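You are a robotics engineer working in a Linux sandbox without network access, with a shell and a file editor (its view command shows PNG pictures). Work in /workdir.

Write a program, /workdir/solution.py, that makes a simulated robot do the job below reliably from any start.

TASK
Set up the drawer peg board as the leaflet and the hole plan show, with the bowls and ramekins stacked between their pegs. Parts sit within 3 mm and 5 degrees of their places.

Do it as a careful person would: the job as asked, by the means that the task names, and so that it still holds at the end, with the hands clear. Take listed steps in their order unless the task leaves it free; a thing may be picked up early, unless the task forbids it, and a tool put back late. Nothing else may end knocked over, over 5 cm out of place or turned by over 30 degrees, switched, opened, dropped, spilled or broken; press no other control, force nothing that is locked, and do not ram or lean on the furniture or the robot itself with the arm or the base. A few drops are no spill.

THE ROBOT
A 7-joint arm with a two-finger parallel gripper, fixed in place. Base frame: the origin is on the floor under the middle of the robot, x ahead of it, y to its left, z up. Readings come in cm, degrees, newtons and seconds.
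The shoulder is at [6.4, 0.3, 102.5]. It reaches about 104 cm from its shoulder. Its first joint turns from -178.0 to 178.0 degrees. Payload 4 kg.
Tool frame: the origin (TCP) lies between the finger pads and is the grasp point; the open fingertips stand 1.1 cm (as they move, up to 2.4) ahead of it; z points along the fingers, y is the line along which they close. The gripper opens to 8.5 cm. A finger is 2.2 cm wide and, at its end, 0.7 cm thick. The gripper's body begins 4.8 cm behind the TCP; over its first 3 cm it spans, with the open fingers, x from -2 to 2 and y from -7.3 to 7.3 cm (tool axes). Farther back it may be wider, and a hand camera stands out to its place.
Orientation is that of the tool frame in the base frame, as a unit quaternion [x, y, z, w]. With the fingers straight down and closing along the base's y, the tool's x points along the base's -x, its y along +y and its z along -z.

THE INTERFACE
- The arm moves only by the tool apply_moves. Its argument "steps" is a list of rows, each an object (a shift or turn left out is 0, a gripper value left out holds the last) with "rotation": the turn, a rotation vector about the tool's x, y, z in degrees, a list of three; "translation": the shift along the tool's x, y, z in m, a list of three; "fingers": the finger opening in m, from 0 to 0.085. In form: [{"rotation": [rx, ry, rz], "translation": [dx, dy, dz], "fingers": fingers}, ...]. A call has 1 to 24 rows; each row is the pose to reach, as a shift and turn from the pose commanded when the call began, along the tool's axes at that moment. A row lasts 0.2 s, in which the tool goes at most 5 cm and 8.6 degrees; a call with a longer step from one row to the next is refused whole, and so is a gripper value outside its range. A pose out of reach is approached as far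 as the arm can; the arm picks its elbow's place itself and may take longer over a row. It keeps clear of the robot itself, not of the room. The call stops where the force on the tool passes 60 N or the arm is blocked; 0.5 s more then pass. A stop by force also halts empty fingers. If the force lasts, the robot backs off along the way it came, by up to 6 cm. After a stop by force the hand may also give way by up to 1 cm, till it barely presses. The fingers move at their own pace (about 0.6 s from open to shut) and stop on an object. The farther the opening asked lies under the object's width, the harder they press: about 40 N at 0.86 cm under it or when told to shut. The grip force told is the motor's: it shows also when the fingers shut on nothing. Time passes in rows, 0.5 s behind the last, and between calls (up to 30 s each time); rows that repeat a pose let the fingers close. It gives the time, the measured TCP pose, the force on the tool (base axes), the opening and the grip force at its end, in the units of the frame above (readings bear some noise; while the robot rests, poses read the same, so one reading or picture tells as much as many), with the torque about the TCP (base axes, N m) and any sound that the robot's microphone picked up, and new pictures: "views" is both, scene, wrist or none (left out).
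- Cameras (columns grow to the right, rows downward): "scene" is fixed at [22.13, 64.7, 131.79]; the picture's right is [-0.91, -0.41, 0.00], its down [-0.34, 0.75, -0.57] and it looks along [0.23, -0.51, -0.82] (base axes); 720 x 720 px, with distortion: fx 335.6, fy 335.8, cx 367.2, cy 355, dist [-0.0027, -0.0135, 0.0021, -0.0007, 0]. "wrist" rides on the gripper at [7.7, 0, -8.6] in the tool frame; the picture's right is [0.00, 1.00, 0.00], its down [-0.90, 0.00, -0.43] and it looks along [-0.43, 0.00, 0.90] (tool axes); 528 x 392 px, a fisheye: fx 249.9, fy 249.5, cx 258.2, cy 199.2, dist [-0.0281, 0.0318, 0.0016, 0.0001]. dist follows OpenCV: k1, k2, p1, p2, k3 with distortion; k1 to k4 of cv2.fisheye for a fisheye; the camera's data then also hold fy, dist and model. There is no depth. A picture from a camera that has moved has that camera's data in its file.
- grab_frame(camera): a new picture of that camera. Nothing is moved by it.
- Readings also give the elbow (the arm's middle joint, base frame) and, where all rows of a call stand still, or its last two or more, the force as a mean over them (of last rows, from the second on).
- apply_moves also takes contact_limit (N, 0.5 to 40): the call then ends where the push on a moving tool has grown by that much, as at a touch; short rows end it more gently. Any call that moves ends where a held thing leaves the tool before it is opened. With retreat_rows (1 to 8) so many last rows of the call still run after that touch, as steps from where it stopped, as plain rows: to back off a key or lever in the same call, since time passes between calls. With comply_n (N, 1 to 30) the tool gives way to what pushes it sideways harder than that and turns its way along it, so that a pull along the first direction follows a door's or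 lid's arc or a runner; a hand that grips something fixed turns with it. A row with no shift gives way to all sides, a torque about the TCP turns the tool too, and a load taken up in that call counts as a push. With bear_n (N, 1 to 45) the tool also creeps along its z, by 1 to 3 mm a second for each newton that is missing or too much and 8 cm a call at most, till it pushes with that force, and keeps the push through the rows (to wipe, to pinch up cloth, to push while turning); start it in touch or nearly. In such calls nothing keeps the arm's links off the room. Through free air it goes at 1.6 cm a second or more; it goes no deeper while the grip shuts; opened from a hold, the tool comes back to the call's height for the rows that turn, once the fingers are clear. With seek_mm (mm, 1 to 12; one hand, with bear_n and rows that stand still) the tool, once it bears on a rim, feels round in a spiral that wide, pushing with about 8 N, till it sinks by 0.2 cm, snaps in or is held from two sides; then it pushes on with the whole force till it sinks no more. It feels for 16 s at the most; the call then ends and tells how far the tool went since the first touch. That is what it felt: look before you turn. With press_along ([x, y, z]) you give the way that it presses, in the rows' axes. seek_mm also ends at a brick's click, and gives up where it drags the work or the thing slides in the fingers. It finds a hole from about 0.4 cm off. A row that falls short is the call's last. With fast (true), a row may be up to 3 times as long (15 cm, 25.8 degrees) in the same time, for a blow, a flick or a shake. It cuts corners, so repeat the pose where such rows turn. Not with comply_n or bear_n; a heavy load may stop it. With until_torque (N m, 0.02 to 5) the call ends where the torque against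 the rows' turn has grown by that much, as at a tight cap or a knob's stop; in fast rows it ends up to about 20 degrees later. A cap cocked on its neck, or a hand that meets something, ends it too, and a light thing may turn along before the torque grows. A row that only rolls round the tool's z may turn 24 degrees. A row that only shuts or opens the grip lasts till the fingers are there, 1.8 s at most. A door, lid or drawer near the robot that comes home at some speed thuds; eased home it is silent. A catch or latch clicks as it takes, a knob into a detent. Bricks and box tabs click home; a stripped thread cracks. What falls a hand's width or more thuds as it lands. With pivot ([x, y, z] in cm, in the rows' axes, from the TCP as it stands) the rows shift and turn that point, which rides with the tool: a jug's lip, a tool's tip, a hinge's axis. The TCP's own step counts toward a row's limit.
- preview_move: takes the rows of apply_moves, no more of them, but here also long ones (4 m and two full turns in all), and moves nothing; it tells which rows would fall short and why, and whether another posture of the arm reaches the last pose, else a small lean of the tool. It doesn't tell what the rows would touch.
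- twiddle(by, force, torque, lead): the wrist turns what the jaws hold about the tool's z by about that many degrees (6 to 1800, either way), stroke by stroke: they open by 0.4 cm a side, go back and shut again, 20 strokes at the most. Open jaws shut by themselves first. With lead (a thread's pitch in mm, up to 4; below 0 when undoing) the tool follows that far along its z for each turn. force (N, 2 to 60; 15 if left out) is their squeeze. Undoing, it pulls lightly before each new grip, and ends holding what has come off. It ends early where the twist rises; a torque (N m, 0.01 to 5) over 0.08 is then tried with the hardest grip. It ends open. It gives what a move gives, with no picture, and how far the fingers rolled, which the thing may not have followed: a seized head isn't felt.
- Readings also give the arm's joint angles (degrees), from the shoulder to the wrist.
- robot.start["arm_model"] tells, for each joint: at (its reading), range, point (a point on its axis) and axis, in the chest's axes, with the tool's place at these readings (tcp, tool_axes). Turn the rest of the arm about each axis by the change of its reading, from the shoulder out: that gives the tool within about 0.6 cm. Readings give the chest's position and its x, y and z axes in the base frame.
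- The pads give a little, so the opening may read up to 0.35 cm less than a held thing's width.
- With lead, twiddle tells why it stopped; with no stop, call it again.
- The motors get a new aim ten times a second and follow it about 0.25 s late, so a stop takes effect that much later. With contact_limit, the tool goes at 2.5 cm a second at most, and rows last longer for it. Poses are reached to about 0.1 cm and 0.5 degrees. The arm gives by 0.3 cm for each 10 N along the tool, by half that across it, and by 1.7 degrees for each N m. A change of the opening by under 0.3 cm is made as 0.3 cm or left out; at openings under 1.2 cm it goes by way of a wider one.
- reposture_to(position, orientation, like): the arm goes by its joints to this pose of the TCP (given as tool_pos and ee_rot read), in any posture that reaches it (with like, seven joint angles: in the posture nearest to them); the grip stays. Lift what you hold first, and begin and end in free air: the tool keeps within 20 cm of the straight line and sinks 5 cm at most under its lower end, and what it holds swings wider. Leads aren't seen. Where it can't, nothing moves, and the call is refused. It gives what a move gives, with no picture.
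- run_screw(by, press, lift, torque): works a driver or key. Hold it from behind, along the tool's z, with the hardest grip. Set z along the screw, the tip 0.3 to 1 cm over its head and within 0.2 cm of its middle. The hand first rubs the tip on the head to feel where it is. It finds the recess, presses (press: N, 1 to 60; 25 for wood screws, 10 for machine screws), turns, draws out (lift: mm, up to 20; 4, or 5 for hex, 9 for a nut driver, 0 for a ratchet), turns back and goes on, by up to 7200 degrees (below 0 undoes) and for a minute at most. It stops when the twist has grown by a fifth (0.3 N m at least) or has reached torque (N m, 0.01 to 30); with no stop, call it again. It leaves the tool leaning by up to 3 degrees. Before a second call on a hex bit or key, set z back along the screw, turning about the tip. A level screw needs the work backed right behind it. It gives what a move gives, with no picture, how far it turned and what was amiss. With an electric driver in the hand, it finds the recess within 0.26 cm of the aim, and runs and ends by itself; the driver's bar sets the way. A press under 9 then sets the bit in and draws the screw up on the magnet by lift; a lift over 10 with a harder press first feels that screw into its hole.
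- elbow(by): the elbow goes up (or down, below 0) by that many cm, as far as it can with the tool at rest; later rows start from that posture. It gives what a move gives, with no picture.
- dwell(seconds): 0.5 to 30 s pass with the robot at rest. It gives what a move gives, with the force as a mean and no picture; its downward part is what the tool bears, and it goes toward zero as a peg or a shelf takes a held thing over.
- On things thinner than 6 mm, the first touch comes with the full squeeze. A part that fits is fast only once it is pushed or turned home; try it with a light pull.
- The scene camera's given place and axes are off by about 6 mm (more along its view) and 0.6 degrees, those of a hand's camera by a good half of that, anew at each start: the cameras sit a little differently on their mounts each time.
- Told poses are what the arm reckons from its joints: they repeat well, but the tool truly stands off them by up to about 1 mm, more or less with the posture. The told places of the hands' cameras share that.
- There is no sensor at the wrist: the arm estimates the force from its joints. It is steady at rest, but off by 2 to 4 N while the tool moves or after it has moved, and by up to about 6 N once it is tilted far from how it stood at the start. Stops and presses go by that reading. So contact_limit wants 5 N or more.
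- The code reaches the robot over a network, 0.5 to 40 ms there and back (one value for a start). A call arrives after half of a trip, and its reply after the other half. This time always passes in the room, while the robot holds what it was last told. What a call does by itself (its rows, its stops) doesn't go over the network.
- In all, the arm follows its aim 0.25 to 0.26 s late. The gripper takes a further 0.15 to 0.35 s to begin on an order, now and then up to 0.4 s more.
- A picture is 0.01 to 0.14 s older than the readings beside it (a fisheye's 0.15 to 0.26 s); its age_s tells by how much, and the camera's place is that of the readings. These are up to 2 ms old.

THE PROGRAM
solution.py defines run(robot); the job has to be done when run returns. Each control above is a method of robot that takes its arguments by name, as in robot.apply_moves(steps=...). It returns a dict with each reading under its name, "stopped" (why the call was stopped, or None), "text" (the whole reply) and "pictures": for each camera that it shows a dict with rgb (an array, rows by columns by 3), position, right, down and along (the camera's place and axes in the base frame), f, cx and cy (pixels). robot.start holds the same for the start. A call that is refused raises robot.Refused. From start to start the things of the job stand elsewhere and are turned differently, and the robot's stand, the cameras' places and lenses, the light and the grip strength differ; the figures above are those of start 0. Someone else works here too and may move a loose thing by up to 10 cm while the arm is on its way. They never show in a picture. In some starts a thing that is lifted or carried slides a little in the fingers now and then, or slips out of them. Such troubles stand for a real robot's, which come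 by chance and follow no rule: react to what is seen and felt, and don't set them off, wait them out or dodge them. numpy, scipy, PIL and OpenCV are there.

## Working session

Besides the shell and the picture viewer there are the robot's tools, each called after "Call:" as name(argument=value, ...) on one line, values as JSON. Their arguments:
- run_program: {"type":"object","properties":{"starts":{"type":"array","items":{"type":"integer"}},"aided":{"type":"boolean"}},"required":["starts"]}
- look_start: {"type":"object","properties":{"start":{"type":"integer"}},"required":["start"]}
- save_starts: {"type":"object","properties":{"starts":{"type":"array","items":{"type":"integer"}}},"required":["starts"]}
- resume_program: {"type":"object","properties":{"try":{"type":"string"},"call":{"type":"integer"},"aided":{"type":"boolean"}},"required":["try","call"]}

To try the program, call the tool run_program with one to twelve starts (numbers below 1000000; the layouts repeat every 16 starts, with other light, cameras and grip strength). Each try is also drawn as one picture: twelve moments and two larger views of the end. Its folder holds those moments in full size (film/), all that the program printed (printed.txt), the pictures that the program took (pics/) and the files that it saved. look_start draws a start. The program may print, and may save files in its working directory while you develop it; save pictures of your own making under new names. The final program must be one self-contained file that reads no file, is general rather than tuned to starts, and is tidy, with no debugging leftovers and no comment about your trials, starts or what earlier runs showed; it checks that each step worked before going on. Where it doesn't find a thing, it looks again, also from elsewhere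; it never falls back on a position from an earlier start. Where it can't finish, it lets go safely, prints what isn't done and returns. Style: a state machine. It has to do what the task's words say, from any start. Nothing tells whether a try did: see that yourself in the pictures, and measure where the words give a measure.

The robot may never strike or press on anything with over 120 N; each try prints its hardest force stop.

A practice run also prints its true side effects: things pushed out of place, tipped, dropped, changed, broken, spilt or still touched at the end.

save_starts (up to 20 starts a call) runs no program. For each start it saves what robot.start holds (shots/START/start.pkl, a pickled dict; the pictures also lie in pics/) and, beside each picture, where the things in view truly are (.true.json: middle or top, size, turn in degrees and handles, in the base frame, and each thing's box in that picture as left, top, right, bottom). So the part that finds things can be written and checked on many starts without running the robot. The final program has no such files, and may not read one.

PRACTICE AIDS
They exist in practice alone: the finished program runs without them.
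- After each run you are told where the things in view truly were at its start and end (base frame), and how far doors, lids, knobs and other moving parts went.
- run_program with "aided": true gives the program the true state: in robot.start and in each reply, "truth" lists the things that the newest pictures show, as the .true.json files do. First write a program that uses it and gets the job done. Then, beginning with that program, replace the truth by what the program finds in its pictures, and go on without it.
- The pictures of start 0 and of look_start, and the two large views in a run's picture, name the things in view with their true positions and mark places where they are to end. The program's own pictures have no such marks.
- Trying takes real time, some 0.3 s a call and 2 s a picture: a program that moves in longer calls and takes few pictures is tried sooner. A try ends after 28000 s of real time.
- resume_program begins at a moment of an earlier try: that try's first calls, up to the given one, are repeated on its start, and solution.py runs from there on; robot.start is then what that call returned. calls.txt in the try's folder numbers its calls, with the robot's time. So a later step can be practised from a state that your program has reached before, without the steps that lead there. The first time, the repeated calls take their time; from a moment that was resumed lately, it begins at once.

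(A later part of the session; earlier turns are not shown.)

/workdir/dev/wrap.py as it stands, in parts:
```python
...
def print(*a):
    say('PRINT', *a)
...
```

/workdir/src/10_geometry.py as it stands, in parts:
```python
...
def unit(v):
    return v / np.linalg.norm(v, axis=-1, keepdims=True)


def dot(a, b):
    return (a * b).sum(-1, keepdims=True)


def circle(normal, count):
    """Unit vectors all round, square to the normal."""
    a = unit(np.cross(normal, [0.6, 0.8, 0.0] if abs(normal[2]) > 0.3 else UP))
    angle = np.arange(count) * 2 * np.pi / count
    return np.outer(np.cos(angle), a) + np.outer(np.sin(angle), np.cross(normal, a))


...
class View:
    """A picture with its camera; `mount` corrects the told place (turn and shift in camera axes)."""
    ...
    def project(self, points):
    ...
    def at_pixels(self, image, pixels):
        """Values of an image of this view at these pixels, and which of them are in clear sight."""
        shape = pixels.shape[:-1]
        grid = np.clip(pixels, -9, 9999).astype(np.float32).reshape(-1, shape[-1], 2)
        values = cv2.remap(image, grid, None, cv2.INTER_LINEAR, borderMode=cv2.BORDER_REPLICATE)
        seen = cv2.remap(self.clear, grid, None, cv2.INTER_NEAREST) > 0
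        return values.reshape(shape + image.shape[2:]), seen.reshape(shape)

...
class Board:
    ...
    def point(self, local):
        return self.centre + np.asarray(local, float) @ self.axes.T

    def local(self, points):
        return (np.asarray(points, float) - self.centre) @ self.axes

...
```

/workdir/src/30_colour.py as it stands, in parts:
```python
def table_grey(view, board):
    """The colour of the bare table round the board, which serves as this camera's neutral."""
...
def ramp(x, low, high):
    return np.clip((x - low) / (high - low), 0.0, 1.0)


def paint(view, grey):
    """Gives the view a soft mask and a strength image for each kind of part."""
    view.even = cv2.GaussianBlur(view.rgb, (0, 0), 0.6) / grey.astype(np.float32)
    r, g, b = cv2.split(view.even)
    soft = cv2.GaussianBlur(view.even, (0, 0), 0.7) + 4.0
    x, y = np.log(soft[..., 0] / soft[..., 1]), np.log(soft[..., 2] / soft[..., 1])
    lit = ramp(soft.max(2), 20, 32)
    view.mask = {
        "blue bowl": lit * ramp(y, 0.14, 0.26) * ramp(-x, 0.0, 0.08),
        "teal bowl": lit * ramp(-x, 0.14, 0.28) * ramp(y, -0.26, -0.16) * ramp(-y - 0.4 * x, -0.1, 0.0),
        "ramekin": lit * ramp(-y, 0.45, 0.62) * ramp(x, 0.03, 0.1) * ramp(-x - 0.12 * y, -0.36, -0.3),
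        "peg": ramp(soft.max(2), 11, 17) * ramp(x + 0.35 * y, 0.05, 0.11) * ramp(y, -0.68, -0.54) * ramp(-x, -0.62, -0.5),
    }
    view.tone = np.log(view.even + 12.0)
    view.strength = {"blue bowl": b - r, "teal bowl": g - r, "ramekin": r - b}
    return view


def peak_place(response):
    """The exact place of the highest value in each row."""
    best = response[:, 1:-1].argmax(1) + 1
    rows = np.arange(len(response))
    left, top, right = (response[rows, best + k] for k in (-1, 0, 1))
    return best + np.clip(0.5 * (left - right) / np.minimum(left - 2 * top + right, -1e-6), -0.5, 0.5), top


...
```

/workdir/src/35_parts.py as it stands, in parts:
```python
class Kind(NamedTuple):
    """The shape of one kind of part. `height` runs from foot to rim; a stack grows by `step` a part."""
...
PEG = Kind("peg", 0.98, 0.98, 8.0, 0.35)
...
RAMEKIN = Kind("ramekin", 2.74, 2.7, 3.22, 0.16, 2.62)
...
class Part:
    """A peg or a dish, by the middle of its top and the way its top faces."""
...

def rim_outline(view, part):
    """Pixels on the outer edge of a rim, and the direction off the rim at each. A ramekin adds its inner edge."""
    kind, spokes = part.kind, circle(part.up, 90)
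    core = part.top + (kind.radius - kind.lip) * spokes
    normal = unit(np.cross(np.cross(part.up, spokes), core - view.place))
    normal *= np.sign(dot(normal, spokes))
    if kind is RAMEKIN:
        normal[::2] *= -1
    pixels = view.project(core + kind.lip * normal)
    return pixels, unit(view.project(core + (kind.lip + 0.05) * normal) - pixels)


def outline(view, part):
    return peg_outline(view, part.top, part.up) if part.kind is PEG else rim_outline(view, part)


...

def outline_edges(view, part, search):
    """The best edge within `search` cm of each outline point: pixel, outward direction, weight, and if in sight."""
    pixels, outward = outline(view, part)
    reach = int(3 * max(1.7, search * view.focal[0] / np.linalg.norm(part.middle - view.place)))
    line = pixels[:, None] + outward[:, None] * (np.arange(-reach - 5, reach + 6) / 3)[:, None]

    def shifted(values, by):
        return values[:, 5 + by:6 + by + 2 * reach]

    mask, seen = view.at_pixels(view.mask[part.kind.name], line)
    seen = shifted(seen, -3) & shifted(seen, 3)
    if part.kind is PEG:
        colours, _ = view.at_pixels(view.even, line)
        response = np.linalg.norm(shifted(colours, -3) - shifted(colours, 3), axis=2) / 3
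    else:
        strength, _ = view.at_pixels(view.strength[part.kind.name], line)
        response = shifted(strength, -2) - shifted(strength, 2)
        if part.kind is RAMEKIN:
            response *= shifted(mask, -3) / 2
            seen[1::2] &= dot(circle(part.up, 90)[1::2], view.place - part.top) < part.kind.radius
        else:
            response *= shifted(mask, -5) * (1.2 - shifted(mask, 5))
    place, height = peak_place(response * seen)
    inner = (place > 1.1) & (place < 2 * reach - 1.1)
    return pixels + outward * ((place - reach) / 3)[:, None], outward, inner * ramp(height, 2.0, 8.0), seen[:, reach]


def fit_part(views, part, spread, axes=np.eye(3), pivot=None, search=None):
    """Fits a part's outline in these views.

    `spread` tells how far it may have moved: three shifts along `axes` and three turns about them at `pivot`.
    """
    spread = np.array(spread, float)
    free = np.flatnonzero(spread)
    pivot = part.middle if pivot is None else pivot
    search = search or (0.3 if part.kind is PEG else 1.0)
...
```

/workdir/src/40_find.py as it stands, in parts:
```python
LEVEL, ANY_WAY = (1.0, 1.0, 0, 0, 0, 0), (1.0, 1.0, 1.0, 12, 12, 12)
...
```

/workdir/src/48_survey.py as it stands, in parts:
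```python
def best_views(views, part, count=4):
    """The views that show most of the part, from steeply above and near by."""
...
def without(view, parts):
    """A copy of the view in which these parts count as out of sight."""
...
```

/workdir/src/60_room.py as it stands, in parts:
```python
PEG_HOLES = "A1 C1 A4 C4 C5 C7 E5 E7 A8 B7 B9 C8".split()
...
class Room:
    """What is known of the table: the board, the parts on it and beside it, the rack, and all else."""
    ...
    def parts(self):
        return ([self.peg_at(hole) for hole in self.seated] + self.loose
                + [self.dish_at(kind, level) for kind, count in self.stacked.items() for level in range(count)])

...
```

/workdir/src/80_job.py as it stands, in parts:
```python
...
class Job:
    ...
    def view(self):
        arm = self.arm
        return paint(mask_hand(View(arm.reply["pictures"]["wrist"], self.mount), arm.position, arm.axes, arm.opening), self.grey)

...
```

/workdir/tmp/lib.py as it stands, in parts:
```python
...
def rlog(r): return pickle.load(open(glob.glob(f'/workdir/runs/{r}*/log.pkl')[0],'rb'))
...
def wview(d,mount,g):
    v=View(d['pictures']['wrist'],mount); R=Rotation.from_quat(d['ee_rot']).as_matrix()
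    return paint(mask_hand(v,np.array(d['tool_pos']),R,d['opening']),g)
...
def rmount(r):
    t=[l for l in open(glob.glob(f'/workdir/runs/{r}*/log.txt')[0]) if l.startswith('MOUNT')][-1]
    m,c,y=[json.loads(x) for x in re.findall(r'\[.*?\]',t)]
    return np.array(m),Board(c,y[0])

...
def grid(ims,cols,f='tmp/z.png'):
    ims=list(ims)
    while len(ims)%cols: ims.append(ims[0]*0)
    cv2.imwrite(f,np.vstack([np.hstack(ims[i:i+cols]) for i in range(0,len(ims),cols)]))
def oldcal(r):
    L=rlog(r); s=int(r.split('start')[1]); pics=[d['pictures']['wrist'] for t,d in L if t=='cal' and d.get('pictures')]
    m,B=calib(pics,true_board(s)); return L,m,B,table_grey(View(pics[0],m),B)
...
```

```bash
cd /workdir && cat dev/wrap.py build.sh tmp/lib.py tmp/t12.py tmp/t14.py; cat src/20_board.py src/45_stereo.py; cat old/40_dishes.py | head -90
```

```text
import pickle, time, traceback, builtins
np.set_printoptions(precision=2, suppress=True, linewidth=220)
MODEL = {'at': [124.56, -43.19, 82.32, 88.13, 43.07, 96.49, 141.13], 'range': [[-175.0, 175.0], [-126.0, 126.0], [-175.0, 175.0], [2.0, 145.0], [-175.0, 175.0], [-117.0, 117.0], [-175.0, 175.0]], 'point': [[6.0, 0.0, -12.84], [6.44, 0.3, 0.0], [15.14, -11.19, 15.34], [22.97, -22.72, 31.11], [38.76, -9.39, 33.94], [46.93, -2.77, 35.16], [46.96, -2.73, 18.42]], 'axis': [[0.0, 0.0, 1.0], [-0.8235, -0.5673, 0.0], [-0.3883, 0.5636, -0.7291], [-0.52, 0.5192, 0.6783], [-0.7731, -0.6237, -0.1152], [-0.6279, 0.7783, -0.0002], [-0.0019, -0.0013, 1.0]], 'slides': [False, False, False, False, False, False, False], 'tcp': [46.98, -2.71, 4.21], 'tool_axes': [[-1.0, -0.0005, -0.0019], [-0.0005, 1.0, 0.0013], [0.0019, 0.0013, -1.0]]}
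LOG = []
def dbg(*a):
    LOG.append(' '.join(str(round(x, 2)) if isinstance(x, float) else str(x) for x in a))
def say(*a):
    dbg(*a); builtins.print(LOG[-1][:200])
def print(*a):
    say('PRINT', *a)
class Logged:
    def __init__(s, robot):
        s.robot = robot; s.start = dict(robot.start); s.start.setdefault('arm_model', MODEL); s.start.setdefault('pictures', {}); s.Refused = robot.Refused; s.log = [('start', robot.start)]; s.tag = ''
    def __getattr__(s, name):
        f = getattr(s.robot, name)
        def call(**kw):
            try:
                d = f(**kw)
            except s.Refused as e:
                dbg('  REFUSED', name, str(e)); raise
            s.log.append((s.tag, d))
            if 'tool_pos' in d:
                dbg(f"  [{len(s.log)-1}] {name[:6]} n={len(kw.get('steps', []))} t={d['clock']} p={d['tool_pos']} F={d['wrist_force']} op={d['opening']} q={[round(q) for q in d['joint angles']]}",
                      'PIC' if d.get('pictures') else '', d['stopped'] or '',
                      [l for l in d['text'].split('\n') if l.split(':')[0] not in KNOWN] or '')
            else:
                dbg(f"  [{len(s.log)-1}] {name}", {k: v for k, v in d.items() if k not in ('pictures', 'truth')})
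            return d
        return call
KNOWN = {'clock','tool_pos','ee_rot','wrist_force','mean force','ft_torque','opening','grasp_force','joint angles','elbow',"joints allow a turn about the tool's z of",'chest position','chest axes',''}
_run = run
def run(robot):
    r = Logged(robot)
    try:
        _run(r)
    except Exception:
        say(traceback.format_exc()[-190:]); dbg(traceback.format_exc())
    finally:
        open('log.txt', 'w').write('\n'.join(LOG) + '\n')
        pickle.dump(r.log, open('log.pkl', 'wb'))
def truth_near(reply, part):
    T = [t for t in reply.get('truth', []) if part.kind.name.split()[0] in t['name'] and 'board' not in t['name']]
    mid = part.middle - 0.5 * part.up * (part.kind is PEG) + (0.1 * part.up if part.kind is not PEG else 0)
    T = sorted(T, key=lambda t: np.linalg.norm(t['centre'] - mid))[:1]
    return [f"truth-mine {np.array(t['centre']) - mid} tilt {t['tilt']}" for t in T if np.linalg.norm(t['centre'] - mid) < 3]
#!/bin/bash
# usage: build.sh [dev files...]
cd /workdir; cat src/*.py "$@" dev/wrap.py > solution.py; python3 -c "import ast;ast.parse(open('solution.py').read())"
import glob,pickle,json,time
for _f in sorted(glob.glob('/workdir/src/*.py')): exec(compile(open(_f).read(),_f,'exec'))
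np.set_printoptions(precision=2, suppress=True, linewidth=180)
def shot(s): return pickle.load(open(f'/workdir/shots/{s}/start.pkl','rb'))
def truth(s): return json.load(open(f'/workdir/shots/{s}/pics/000_scene.true.json'))['things']
def true_board(s):
    b=truth(s)[0]; B=Board(b['centre'][:2]+[75.5],b['yaw']); return Board(B.point([0,.25,0]),B.yaw)
def rlog(r): return pickle.load(open(glob.glob(f'/workdir/runs/{r}*/log.pkl')[0],'rb'))
def calib(shots,board):
    obs=[]
    for pic in shots:
        v=View(pic); b=find_board(v,board.centre,30)[0]; i,uv=measure_holes(v,b); obs.append((v,i,uv))
    def f(x):
        b=Board(board.centre+x[6:9],board.yaw+x[9]); out=[]
        for v,i,uv in obs:
            v.set_mount(x[:6]); out.append((v.project(b.point(DOTS[i]))-uv).ravel())
        return np.concatenate(out)
    r=least_squares(f,np.zeros(10),loss='soft_l1',f_scale=0.3)
    print('cal',np.degrees(r.x[:3]),r.x[3:],np.sqrt((r.fun**2).mean()),[len(o[1]) for o in obs])
    return r.x[:6],Board(board.centre+r.x[6:9],board.yaw+r.x[9])
def wview(d,mount,g):
    v=View(d['pictures']['wrist'],mount); R=Rotation.from_quat(d['ee_rot']).as_matrix()
    return paint(mask_hand(v,np.array(d['tool_pos']),R,d['opening']),g)
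import re
def dbg(*a): pass
say=print
def rmount(r):
    t=[l for l in open(glob.glob(f'/workdir/runs/{r}*/log.txt')[0]) if l.startswith('MOUNT')][-1]
    m,c,y=[json.loads(x) for x in re.findall(r'\[.*?\]',t)]
    return np.array(m),Board(c,y[0])

def draw(v,parts,s=2):
    im=cv2.resize((255*(v.rgb/255)**0.7).astype(np.uint8)[...,::-1],None,fx=s,fy=s,interpolation=cv2.INTER_CUBIC)
    cs,_=cv2.findContours(cv2.resize(v.clear,None,fx=s,fy=s,interpolation=cv2.INTER_NEAREST),cv2.RETR_LIST,cv2.CHAIN_APPROX_NONE); cv2.drawContours(im,cs,-1,(255,0,255),1)
    for part in parts:
        for p in outline(v,part)[0]: cv2.circle(im,tuple(np.round((p+.5)*s-.5).astype(int).tolist()),1,(0,255,0),-1)
    return im
def crop(v,parts,pt,r=60,s=3):
    im=cv2.copyMakeBorder(draw(v,parts,s),r*s,r*s,r*s,r*s,cv2.BORDER_CONSTANT); x,y=np.clip(np.round(v.project(pt)).astype(int),0,[527,391])*s
    return im[y:y+2*r*s,x:x+2*r*s].copy()
def grid(ims,cols,f='tmp/z.png'):
    ims=list(ims)
    while len(ims)%cols: ims.append(ims[0]*0)
    cv2.imwrite(f,np.vstack([np.hstack(ims[i:i+cols]) for i in range(0,len(ims),cols)]))
def oldcal(r):
    L=rlog(r); s=int(r.split('start')[1]); pics=[d['pictures']['wrist'] for t,d in L if t=='cal' and d.get('pictures')]
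    m,B=calib(pics,true_board(s)); return L,m,B,table_grey(View(pics[0],m),B)
def pose(d): return np.array(d['tool_pos']),Rotation.from_quat(d['ee_rot']).as_matrix()
exec(open('tmp/lib.py').read())
class FR: pass
for r in ('010_start5','010_start10'):
    L=rlog(r); m,B=rmount(r); g=table_grey(View(L[3][1]['pictures']['wrist'],m),B)
    fr=FR(); fr.start=L[0][1]; arm=Arm(fr)
    for i in (3,4,5,6,7,27): print(arm.joints_for(*pose(L[i][1])), L[i][1]['joint angles']) if r=='010_start5' else 0
    vs=[wview(d,m,g) for t,d in L if t=='far']+[wview(L[i][1],m,g) for i in (32,33,34)]
    room=Room(B); t0=time.time(); take_stock(vs,room); print('stock',time.time()-t0, room.seated, room.stacked.values())
    for p in room.loose:
        if p.kind is not PEG: print(p.kind.name,B.local(p.top),round(p.lean,1),p.shares.mean(1))
    print(sum(p.kind is PEG for p in room.loose),'pegs')
    room.note_rack([p for p in room.loose if p.kind is PEG]); room.note_clutter(np.concatenate([raised_points(vs[k],vs[k+1],room.table) for k in (0,2,4)]))
    room.on_table=np.array([p.top[:2] for p in room.loose])
    t0=time.time(); print('fallen',fallen_pegs(vs,room),time.time()-t0)
    P=Planner(arm,room,np.array([7.7,0,-8.6]))
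    while room.missing():
        k,s=room.missing()[0]; goal=room.place_of(k,s); t0=time.time()
        part=min([p for p in room.loose if p.kind is k],key=lambda p:flat_distance(p.top,goal.top if k is PEG else arm.shoulder))
        gr=P.direct(part,goal); room.loose.remove(part)
        if gr:
            st=P.placing(part.within(gr.position,gr.axes),goal,gr.axes)
            if k is not PEG or gr.cost>0.3: print(k.name,s,'grasp',round(gr.cost,2),'tilt',round(np.degrees(np.arccos(-gr.axes[2,2]))),'place',round(st.cost,2),'facing',round(wrap(heading(st.axes[:,0])-B.yaw)),round(time.time()-t0,1))
        else: print(k.name,s,'NO DIRECT')
        if k is PEG: room.seated.add(s)
        else: room.stacked[k]+=1
exec(open('tmp/lib.py').read())
L,m,B,g=oldcal('009_start4')
V=lambda i:wview(L[i][1],m,g)
for R_,lip in ((2.74,.16),(2.7,.16),(2.74,.2)):
  RAMEKIN=Kind('ramekin',R_,2.7,3.22,lip,2.62); print(R_,lip)
  for idx,c in (([74],B.point([40.6,-17.75,1.72])),([77],B.point([40.6,-17.75,1.72])),([74,77],B.point([40.6,-17.75,1.72])),([86],B.point([-31.16,-20.79,1.72])),([89],B.point([-31.16,-20.79,1.72])),([86,89],B.point([-31.16,-20.79,1.72])),([84],B.point([12,-4,3.22])),([97],B.point([12,-4,5.84])),([97,98],B.point([12,-4,5.84]))):
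    room=Room(B); room.seated=set(PEG_HOLES)
    p=fit_part([without(V(i),room.parts()) for i in idx],Part(RAMEKIN,c),ANY_WAY,search=0.6); print('  ',idx,B.local(p.top),round(p.lean,1),p.shares.ravel())
RAMEKIN=Kind('ramekin',2.74,2.7,3.22,.16,2.62)
ims=[]
for r,cs in (('010_start5',((-34.5,-20.3),(41,-11),(-41.7,-2.9))),('010_start10',((41.4,-15.8),(-38,-18.3),(-38.3,-2.2)))):
    L=rlog(r); m,B=rmount(r); g=table_grey(View(L[3][1]['pictures']['wrist'],m),B)
    vs=[wview(d,m,g) for t,d in L if t=='far']+[wview(L[i][1],m,g) for i in (32,33,34)]
    for c in cs:
        p=Part(RAMEKIN,B.point([*c,1.72])); near=best_views(vs,p); p=fit_part(near,p,ANY_WAY,search=0.6); print(B.local(p.top),round(p.lean,1),p.shares.ravel())
        ims+=[crop(v,[p],p.top,30,4) for v in near[:2]]
    for k,v in enumerate(vs):
        print(k,[round(B.local(p.top)[0]) for p in standing_pegs(v,B.point([0,-5,7.9]),B.axes,(45,27))])
grid(ims,6)


def dark_dots(view, centre, half_size):
    """Places of hole-sized dark dots on a bright ground, taken to lie level with `centre`."""
    points = plane_points(centre, np.eye(3), (half_size, half_size), 5)
    red, seen = view.at(np.ascontiguousarray(view.rgb[..., 0]), points)
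    core = cv2.GaussianBlur(red, (0, 0), 1.0)
    ring = np.zeros((11, 11), np.uint8)
    cv2.circle(ring, (5, 5), 5, 1, 1)
    ground = cv2.erode(cv2.GaussianBlur(red, (0, 0), 0.7), ring)
    lowest = core <= cv2.erode(core, np.ones((7, 7), np.uint8))
    return points[lowest & seen & (core < 0.86 * ground) & (ground > 50)]


def grow_lattice(dots, seed):
    """Dots that continue a square cross of neighbours round the seed, and their lattice indices."""
    offsets = dots[:, :2] - dots[seed, :2]
    length = np.hypot(*offsets.T)
    near = offsets[(length > 0.75 * PITCH) & (length < 1.3 * PITCH)]
    for a in near:
        cross = np.array([[-a[1], a[0]], -a])
        gaps = np.linalg.norm(near[None] - cross[:, None], axis=2)
        if gaps.min(1).max() > 0.6:
            continue
        basis, origin = np.array([a, near[gaps[0].argmin()]]), np.zeros(2)
        for reach in (1, 2, 4, 8, 8):
            exact = (offsets - origin) @ np.linalg.inv(basis)
            index = np.round(exact)
            member = (np.abs(exact - index).max(1) < 0.13) & (np.abs(index).max(1) <= reach)
            design = np.column_stack([index[member], np.ones(member.sum())])
            if np.linalg.matrix_rank(design) < 3:
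                return None
            solved = np.linalg.lstsq(design, offsets[member], rcond=None)[0]
            basis, origin = solved[:2], solved[2]
            if np.linalg.det(basis) < 0.4 * PITCH ** 2:
                return None
        return np.flatnonzero(member), index[member].astype(int)
    return None


def fit_board(view, board, holes, pixels, free_height):
    """The board that best explains these hole pixels, and the median misfit in pixels."""
    def moved(x):
        return Board(board.centre + [x[0], x[1], x[3] if free_height else 0.0], board.yaw + x[2])

    fit = least_squares(lambda x: (view.project(moved(x).point(DOTS[holes])) - pixels).ravel(),
                        np.zeros(3 + free_height), loss="soft_l1", f_scale=0.5)
    return moved(fit.x), float(np.median(np.hypot(*fit.fun.reshape(-1, 2).T)))


def outline_fit(view, board):
    """How well the green front edge and the bare wood at the other edges agree with `board`."""
    run = np.linspace(-1, 1, 25)
    front = np.column_stack([17 * run, 0 * run - 10.3, 0 * run])
    others = np.concatenate([np.column_stack([17 * run, 0 * run + 10.0, 0 * run]),
                             np.column_stack([0 * run - 18.0, 8 * run, 0 * run]),
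                             np.column_stack([0 * run + 18.0, 8 * run, 0 * run])])
    colours, seen = view.at(view.rgb, board.point(front))
    green = seen & (colours[:, 1] > 1.05 * colours[:, 0])
    colours, seen = view.at(view.rgb, board.point(others))
    inner, _ = view.at(view.rgb, board.point(GRID[:8] + [2, 6, 0]))
    wood = np.median(inner[:, 2] / (inner[:, 0] + 1))
    foreign = seen & (colours[:, 2] / (colours[:, 0] + 1) > wood + 0.17) & (colours[:, 0] > 50)
    return green.mean() - foreign.mean()


def find_board(view, around, half_size, least=14):
    """Searches a picture for the grid of holes; gives the board and its count of holes, or None."""
    dots = dark_dots(view, around, half_size)
    spent = np.zeros(len(dots), bool)
    found = []
    for seed in range(len(dots)):
        lattice = None if spent[seed] else grow_lattice(dots, seed)
        if lattice is None or len(lattice[0]) < least:
            continue
        members, index = lattice
        spent[members] = True
        windows = []
        for _ in range(4):
            index = np.column_stack([index[:, 1], -index[:, 0]])
            for column in range(index[:, 0].min() - 4, index[:, 0].max()):
                for row in range(index[:, 1].min() - 2, index[:, 1].max()):
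                    cell = index - [column, row]
                    inside = (cell >= 0).all(1) & (cell < [9, 5]).all(1)
                    windows.append((inside.sum(), members[inside], cell[inside] @ [1, 9]))
        most = max(w[0] for w in windows)
        for count, member, holes in windows:
            if count < max(least, most - 1):
                continue
            seen, model = dots[member, 0] + 1j * dots[member, 1], GRID[holes, 0] + 1j * GRID[holes, 1]
            yaw = np.angle(np.vdot(model - model.mean(), seen - seen.mean()))
            centre = seen.mean() - np.exp(1j * yaw) * model.mean()
            board = Board([centre.real, centre.imag, around[2]], np.degrees(yaw))
            board, misfit = fit_board(view, board, holes, view.project(dots[member]), True)
            if misfit < 1.6:
                found.append((count + 10 * outline_fit(view, board), board, count))
    if not found:
        return None
    return max(found, key=lambda f: f[0])[1:]


def fit_mount(sights, board, mount=None):
    """Fits the board, and the camera's mount unless it is given, to the holes seen in several views.

    `sights` holds for each view the indices and pixels of its holes. Gives mount, board and misfit in pixels.
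    """
    def unpacked(x):
        return x[4:] if mount is None else mount, Board(board.centre + x[:3], board.yaw + x[3])

    def misfit(x):
        trial_mount, trial_board = unpacked(x)
        for view, _, _ in sights:
            view.set_mount(trial_mount)
        return np.concatenate([(view.project(trial_board.point(DOTS[holes])) - pixels).ravel() for view, holes, pixels in sights])

    x = least_squares(misfit, np.zeros(10 if mount is None else 4), loss="soft_l1", f_scale=0.3).x
    return *unpacked(x), float(np.percentile(np.abs(misfit(x)), 80))


def raised_points(left, right, table, lowest=2.0):
    """Points of whatever stands up from the table, from two views taken side by side at one height."""
    per_cm, spare, depth = 4, 8, 64
    base = right.place - left.place
    axes = turn("z", heading(base))
    middle = np.array([*left.place[:2], table]) + 20 * axes[:, 1]
    points = plane_points(middle, axes, (70, 50), per_cm)
    images, sights = zip(*(view.at(cv2.cvtColor(view.rgb, cv2.COLOR_RGB2GRAY), points) for view in (left, right)))
    matcher = cv2.StereoSGBM_create(-spare, depth, 7, 400, 3000, disp12MaxDiff=1, uniquenessRatio=15,
                                    speckleWindowSize=150, speckleRange=1, mode=cv2.STEREO_SGBM_MODE_HH)
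    shift = matcher.compute(*(image.astype(np.uint8) for image in images)) / 16.0
    rows, columns = np.indices(shift.shape)
    partner = rows, np.clip(columns - np.round(shift).astype(int), 0, columns.max())
    sights = [cv2.erode(sight.astype(np.uint8), np.ones((9, 9), np.uint8)) > 0 for sight in sights]
    a, b = (cv2.Sobel(image, -1, 1, 0) / 8 for image in (images[0], images[1][partner]))
    power = cv2.blur(a * a + b * b, (7, 7))
    sure = sights[0] & sights[1][partner] & (np.abs(a) > 3) & (2 * cv2.blur(a * b, (7, 7)) > 0.85 * power) & (shift > 0)
    part = shift[sure] / (shift[sure] + per_cm * np.linalg.norm(base))
    found = points[sure] + part[:, None] * (left.place - points[sure])
    _, cell, counts = np.unique(np.round(found / 1.5), axis=0, return_inverse=True, return_counts=True)
    found = (np.column_stack([np.bincount(cell.ravel(), found[:, k]) for k in range(3)]) / counts[:, None])[counts >= 6]
    return found[found[:, 2] > table + lowest]


class Kind:
    """The shape of one kind of dish."""

    def __init__(self, name, radius, foot_radius, height):
        self.name, self.radius, self.foot_radius, self.height = name, radius, foot_radius, height


BLUE = Kind("blue", 5.91, 2.9, 5.0)
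TEAL = Kind("teal", 4.41, 2.2, 3.85)
RAMEKIN = Kind("ramekin", 2.7, 2.3, 3.22)


def ring_kernel(inner, outer, per_cm):
    reach = np.hypot(*(np.indices((2 * int(outer * per_cm) + 3,) * 2) - int(outer * per_cm) - 1)) / per_cm
    kernel = ((reach >= inner) & (reach <= outer)).astype(np.float32)
    return kernel / kernel.sum()


def across(normal):
    """Two unit vectors square to the normal and to each other."""
    a = unit(np.cross(normal, [1.0, 0.0, 0.0] if abs(normal[0]) < 0.8 else [0.0, 1.0, 0.0]))
    return a, np.cross(normal, a)


def circle(normal, count):
    a, b = across(normal)
    angle = np.arange(count) * 2 * np.pi / count
    return np.outer(np.cos(angle), a) + np.outer(np.sin(angle), b)


def rim_candidates(view, kind, centre, axes, half_size):
    """Places, level with `centre`, where a ring of the kind's colour and size shows; best first."""
    points = plane_points(centre, axes, np.add(half_size, kind.radius), 4)
    mask, seen = view.at(view.mask[kind.name], points)
    seen = seen.astype(np.float32)

    def mean_over(inner, outer):
        kernel = ring_kernel(inner, outer, 4)
        share = cv2.filter2D(seen, -1, kernel, borderType=cv2.BORDER_CONSTANT)
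        return cv2.filter2D(mask * seen, -1, kernel, borderType=cv2.BORDER_CONSTANT) / np.maximum(share, 0.55)

    score = mean_over(kind.radius - 0.8, kind.radius - 0.15) - mean_over(kind.radius + 0.25, kind.radius + 1.0)
    peak = (score >= cv2.dilate(score, np.ones((15, 15), np.uint8))) & (score > 0.35)
    return points[peak][np.argsort(-score[peak])]


class Rim:
    """A dish's rim as measured: its middle, its normal, and how much of it was seen to fit."""

    def __init__(self, centre, normal=UP, share=0.0, support=0.0, misfit=9.0):
        self.centre, self.normal = np.array(centre, float), np.array(normal, float)
        self.share, self.support, self.misfit = share, support, misfit

    def lean(self):
        return float(np.degrees(np.arccos(np.clip(self.normal[2], -1, 1))))


def rim_points(view, kind, rim, search):
    """Points, in the rim's supposed plane, through which the camera sees the rim; and how many could show."""
    step = max(0.025, 0.35 * np.linalg.norm(rim.centre - view.place) / view.focal[0])
    ridge = kind is RAMEKIN
    radius = kind.radius - (0.15 if ridge else 0.0)
    margin = max(4, int(0.3 / step))
    count = int(search / step) + margin
    radii = radius + step * np.arange(-count, count + 1)
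    spokes = circle(rim.normal, 120)
    pixels = view.project(rim.centre + spokes[:, None] * radii[:, None])
    strength, seen = view.at_pixels(view.strength[kind.name], pixels)
    mask, _ = view.at_pixels(view.mask[kind.name], pixels)
    size = len(radii) - 2 * margin

    def shifted(values, by):
        return values[:, margin + by:margin + by + size]

    if ridge:
        strength = cv2.GaussianBlur(strength, (0, 0), sigmaX=0.06 / step, sigmaY=0.01)
        sides = np.stack([shifted(strength, -margin), shifted(strength, margin)])
        response = (shifted(strength, 0) - sides.max(0)) * shifted(mask, 0)
    else:
        response = (shifted(strength, -2) - shifted(strength, 2)) * shifted(mask, -4) * (1.2 - shifted(mask, 4))
    place, height = peak_place(response)
    visible = seen[:, count - margin:count + margin + 1].all(1)
    keep = visible & (height > 4.0) & seen[np.arange(len(place)), np.round(place).astype(int) + margin]
    found = radii[margin] + step * place
    return (rim.centre + spokes * found[:, None])[keep], radius, visible.sum(), step


def fit_rim(views, kind, rim, freedom=2, searches=(1.0, 0.5, 0.3)):
```

```bash
cd /workdir && cat > tmp/t15.py <<'EOF'
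exec(open('tmp/lib.py').read())
L,m,B,g=oldcal('009_start4')
V=lambda i:wview(L[i][1],m,g)
ims=[]
def raw(v,pt,r,s):
    im=(255*(np.clip(v.rgb,0,255)/255)**0.8).astype(np.uint8)[...,::-1]
    im=cv2.copyMakeBorder(im,r,r,r,r,cv2.BORDER_CONSTANT); x,y=np.clip(np.round(v.project(pt)).astype(int),0,[527,391])
    return cv2.resize(im[y:y+2*r,x:x+2*r],(s,s),interpolation=cv2.INTER_CUBIC)
for i,c in ((74,B.point([40.6,-17.75,1.72])),(77,B.point([40.6,-17.75,1.72])),(86,B.point([-31.16,-20.79,1.72])),(89,B.point([-31.16,-20.79,1.72])),(84,B.point([12,-4,3.22])),(97,B.point([12,-4,5.84]))):
    v=V(i); r=int(4.2*250/np.linalg.norm(c-v.place)); ims.append(raw(v,c,r,260))
print([ (i,t) for i,(t,d) in enumerate(L) if d.get('pictures') and i>70])
for r,cs in (('010_start5',((-34.5,-20.3),(41,-11),(-41.7,-2.9))),('010_start10',((41.4,-15.8),(-38,-18.3),(-38.3,-2.2)))):
    L=rlog(r); m,B=rmount(r); g=table_grey(View(L[3][1]['pictures']['wrist'],m),B)
    vs=[wview(d,m,g) for t,d in L if t=='far']+[wview(L[i][1],m,g) for i in (32,33,34)]
    for c in cs:
        p=Part(RAMEKIN,B.point([*c,1.72])); near=best_views(vs,p)
        v=near[0]; ims.append(raw(v,p.top,int(4.2*250/np.linalg.norm(p.top-v.place)),260))
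grid(ims,6)
EOF
python3 tmp/t15.py
```

```text
cal [-0.37  0.27 -0.28] [ 0.35 -0.18  0.15  0.09 -0.01  0.01 -0.24] 0.5510072327542165 [33, 20, 26, 24, 28]
[(72, 'left'), (74, 'over'), (77, 'shut'), (78, 'lifted'), (79, 'carry'), (82, 'down'), (84, 'left'), (86, 'over'), (89, 'shut'), (90, 'lifted'), (91, 'carry'), (95, 'down'), (97, 'left'), (98, 'end')]
```

View /workdir/tmp/z.png

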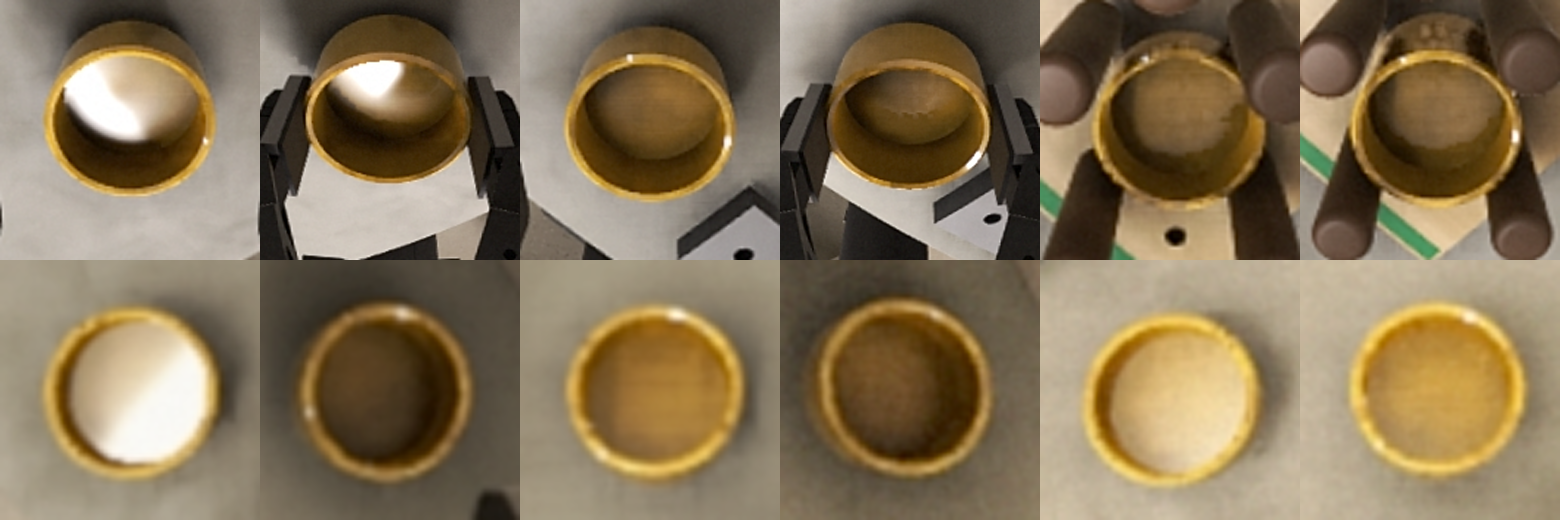

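```bash
cd /workdir && python3 - <<'EOF'
import re
p='src/35_parts.py'; s=open(p).read()
old=s[s.index('def rim_outline'):s.index('def outline(view')]
new='''def rim_outline(view, part):
    """Pixels on the outer edge of a bowl's rim or on the crest of a ramekin's, and the outward direction at each."""
    kind, spokes = part.kind, circle(part.up, 90)
    core = part.top + (kind.radius - kind.lip) * spokes
    normal = unit(np.cross(np.cross(part.up, spokes), core - view.place))
    normal *= np.sign(dot(normal, spokes))
    edge = core + (0.0 if kind is RAMEKIN else kind.lip) * normal
    pixels = view.project(edge)
    return pixels, unit(view.project(edge + 0.05 * normal) - pixels)


'''
s=s.replace(old,new)
old=s[s.index('def outline_edges'):s.index('def fit_part')]
new='''def outline_edges(view, part, search):
    """The best edge within `search` cm of each outline point: pixel, outward direction, weight, and if in sight."""
    pixels, outward = outline(view, part)
    per_cm = 3 * view.focal[0] / np.linalg.norm(part.middle - view.place)
    reach, side = int(max(5, search * per_cm)), int(max(6, 0.33 * per_cm))
    line = pixels[:, None] + outward[:, None] * (np.arange(-reach - side, reach + side + 1) / 3)[:, None]

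    def shifted(values, by):
        return values[:, side + by:side + by + 2 * reach + 1]

    mask, seen = view.at_pixels(view.mask[part.kind.name], line)
    seen = shifted(seen, -3) & shifted(seen, 3)
    strength, _ = view.at_pixels(view.strength[part.kind.name], line)
    if part.kind is PEG:
        response = np.linalg.norm(shifted(strength, -3) - shifted(strength, 3), axis=2) / 3
    elif part.kind is RAMEKIN:
        crest = cv2.blur(strength, (side // 2 * 2 - 1, 1))
        response = shifted(mask, 0) * (shifted(crest, 0) - np.maximum(shifted(strength, -side), shifted(strength, side))) / 2
    else:
        response = (shifted(strength, -2) - shifted(strength, 2)) * shifted(mask, -5) * (1.2 - shifted(mask, 5))
    place, height = peak_place(response * seen)
    inner = (place > 1.1) & (place < 2 * reach - 1.1)
    return pixels + outward * ((place - reach) / 3)[:, None], outward, inner * ramp(height, 2.0, 8.0), seen[:, reach]


'''
s=s.replace(old,new)
open(p,'w').write(s)
p='src/30_colour.py'; s=open(p).read()
s=s.replace('view.strength = {"blue bowl": b - r, "teal bowl": g - r, "ramekin": r - b}','view.strength = {"blue bowl": b - r, "teal bowl": g - r, "ramekin": r + g - b, "peg": view.even}')
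open(p,'w').write(s)
EOF
cat > tmp/t14.py <<'EOF'
exec(open('tmp/lib.py').read())
L,m,B,g=oldcal('009_start4')
V=lambda i:wview(L[i][1],m,g)
D=[]
room=Room(B); room.seated=set(PEG_HOLES)
for idx,c in (([74],B.point([40.6,-17.75,1.72])),([77],B.point([40.6,-17.75,1.72])),([74,77],B.point([40.6,-17.75,1.72])),([86],B.point([-31.16,-20.79,1.72])),([89],B.point([-31.16,-20.79,1.72])),([86,89],B.point([-31.16,-20.79,1.72])),([84],B.point([12,-4,3.22])),([97],B.point([12,-4,5.84])),([97,98],B.point([12,-4,5.84]))):
    D.append((idx,B,[without(V(i),room.parts()) for i in idx],c))
for r,cs in (('010_start5',((-34.5,-20.3),(41,-11),(-41.7,-2.9))),('010_start10',((41.4,-15.8),(-38,-18.3),(-38.3,-2.2)))):
    L=rlog(r); m,B=rmount(r); g=table_grey(View(L[3][1]['pictures']['wrist'],m),B)
    vs=[wview(d,m,g) for t,d in L if t=='far']+[wview(L[i][1],m,g) for i in (32,33,34)]
    for c in cs:
        p=Part(RAMEKIN,B.point([*c,1.72])); D.append((r,B,best_views(vs,p),p.top))
for kb,R_ in ((1,2.74),(1.5,2.74),(1.5,2.70),(2,2.70)):
  RAMEKIN=Kind('ramekin',R_,2.7,3.22,.16,2.62); print(kb,R_)
  for n,B,vs,c in D:
    for v in vs: v.strength['ramekin']=v.even@np.float32([1,1,-kb])
    p=fit_part(vs,Part(RAMEKIN,c),ANY_WAY,search=0.6); print('  ',n,B.local(p.top),round(p.lean,1),p.shares.ravel())
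EOF
python3 tmp/t14.py
```

```text
cal [-0.37  0.27 -0.28] [ 0.35 -0.18  0.15  0.09 -0.01  0.01 -0.24] 0.5510072327542165 [33, 20, 26, 24, 28]
1 2.74
   [74] [ 40.63 -17.59   1.91] 2.0 [0.99]
   [77] [ 40.3  -17.84   1.2 ] 6.3 [0.5]
   [74, 77] [ 40.63 -17.61   1.84] 0.7 [0.99 0.53]
   [86] [-31.18 -20.87   1.83] 1.7 [0.92]
   [89] [-31.11 -20.99   1.66] 1.9 [0.7]
   [86, 89] [-31.18 -20.87   1.84] 0.9 [0.92 0.69]
   [84] [12.14 -4.03  3.08] 6.3 [0.66]
   [97] [12.09 -4.01  5.85] 3.1 [0.7]
   [97, 98] [12.15 -4.09  5.58] 4.6 [0.66 0.64]
   010_start5 [-34.54 -20.37   1.62] 4.8 [0.53 0.46 0.31 0.36]
   010_start5 [ 40.9  -10.95   1.69] 3.1 [0.92 0.9  0.84 0.66]
   010_start5 [-41.74  -2.79   1.54] 4.9 [0.92 0.91 0.74 0.62]
   010_start10 [ 41.35 -15.67   1.66] 2.5 [0.98 1.   0.69 0.6 ]
   010_start10 [-38.05 -18.6    1.46] 8.5 [0.69 0.37 0.57 0.54]
   010_start10 [-38.35  -2.     1.48] 5.3 [0.93 0.92 0.57 0.7 ]
1.5 2.74
   [74] [ 40.56 -17.68   1.65] 0.5 [0.94]
   [77] [ 40.53 -17.65   1.63] 1.5 [0.91]
   [74, 77] [ 40.55 -17.67   1.63] 1.2 [0.98 0.86]
   [86] [-31.12 -20.95   1.63] 2.3 [0.94]
   [89] [-31.12 -21.     1.64] 1.5 [0.75]
   [86, 89] [-31.18 -20.9    1.78] 1.3 [0.88 0.76]
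   [84] [12.13 -4.02  3.08] 10.3 [0.71]
   [97] [12.12 -3.99  5.87] 3.4 [0.85]
   [97, 98] [12.15 -4.1   5.55] 4.9 [0.8  0.64]
   010_start5 [-34.54 -20.4    1.55] 6.8 [0.57 0.53 0.58 0.63]
   010_start5 [ 40.94 -10.98   1.52] 3.2 [0.92 0.84 0.91 0.59]
   010_start5 [-41.73  -2.83   1.56] 6.8 [0.77 0.79 0.78 0.69]
   010_start10 [ 41.41 -15.74   1.38] 2.9 [0.99 1.   0.85 0.6 ]
   010_start10 [-37.99 -18.45   1.71] 8.6 [0.56 0.56 0.71 0.71]
   010_start10 [-38.37  -1.92   1.13] 9.5 [0.91 0.86 0.57 0.8 ]
1.5 2.7
   [74] [ 40.64 -17.59   1.86] 0.5 [0.93]
   [77] [ 40.62 -17.55   1.78] 1.4 [0.93]
   [74, 77] [ 40.6  -17.6    1.73] 1.9 [0.93 0.93]
   [86] [-31.2  -20.86   1.83] 2.3 [0.94]
   [89] [-31.2  -20.92   1.78] 1.6 [0.76]
   [86, 89] [-31.21 -20.85   1.85] 1.5 [0.94 0.76]
   [84] [12.05 -3.93  3.37] 10.4 [0.71]
   [97] [12.03 -3.9   6.15] 3.9 [0.83]
   [97, 98] [12.1  -4.08  5.64] 7.1 [0.76 0.61]
   010_start5 [-34.55 -20.38   1.6 ] 5.4 [0.57 0.53 0.62 0.67]
   010_start5 [ 40.92 -10.96   1.56] 2.4 [0.92 0.86 0.91 0.62]
   010_start5 [-41.7   -2.81   1.62] 5.6 [0.89 0.89 0.74 0.73]
   010_start10 [ 41.4  -15.71   1.41] 4.4 [0.98 1.   0.87 0.6 ]
   010_start10 [-38.   -18.5    1.67] 8.0 [0.58 0.48 0.83 0.79]
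   010_start10 [-38.34  -1.95   1.24] 6.8 [0.9  0.92 0.6  0.8 ]
2 2.7
   [74] [ 40.6  -17.58   1.74] 2.5 [0.92]
   [77] [ 40.55 -17.61   1.62] 2.0 [0.83]
   [74, 77] [ 40.56 -17.63   1.61] 2.2 [0.87 0.8 ]
   [86] [-31.13 -20.93   1.64] 2.8 [0.96]
   [89] [-31.25 -20.87   1.83] 1.1 [0.8]
   [86, 89] [-31.17 -20.9    1.74] 1.8 [0.91 0.76]
   [84] [12.11 -3.97  3.18] 10.7 [0.82]
   [97] [12.06 -3.95  5.97] 4.9 [0.92]
   [97, 98] [12.15 -4.11  5.47] 7.7 [0.84 0.53]
   010_start5 [-34.54 -20.26   1.13] 9.2 [0.54 0.74 0.51 0.5 ]
   010_start5 [ 41.   -11.     1.23] 1.4 [0.91 0.72 0.93 0.57]
   010_start5 [-41.68  -2.76   1.68] 10.8 [0.71 0.81 0.61 0.63]
   010_start10 [ 41.47 -15.79   1.07] 3.9 [0.97 1.   0.83 0.54]
   010_start10 [-38.03 -18.38   1.66] 12.5 [0.48 0.56 0.73 0.73]
   010_start10 [-38.36  -1.91   0.98] 11.2 [0.93 0.89 0.53 0.76]
```

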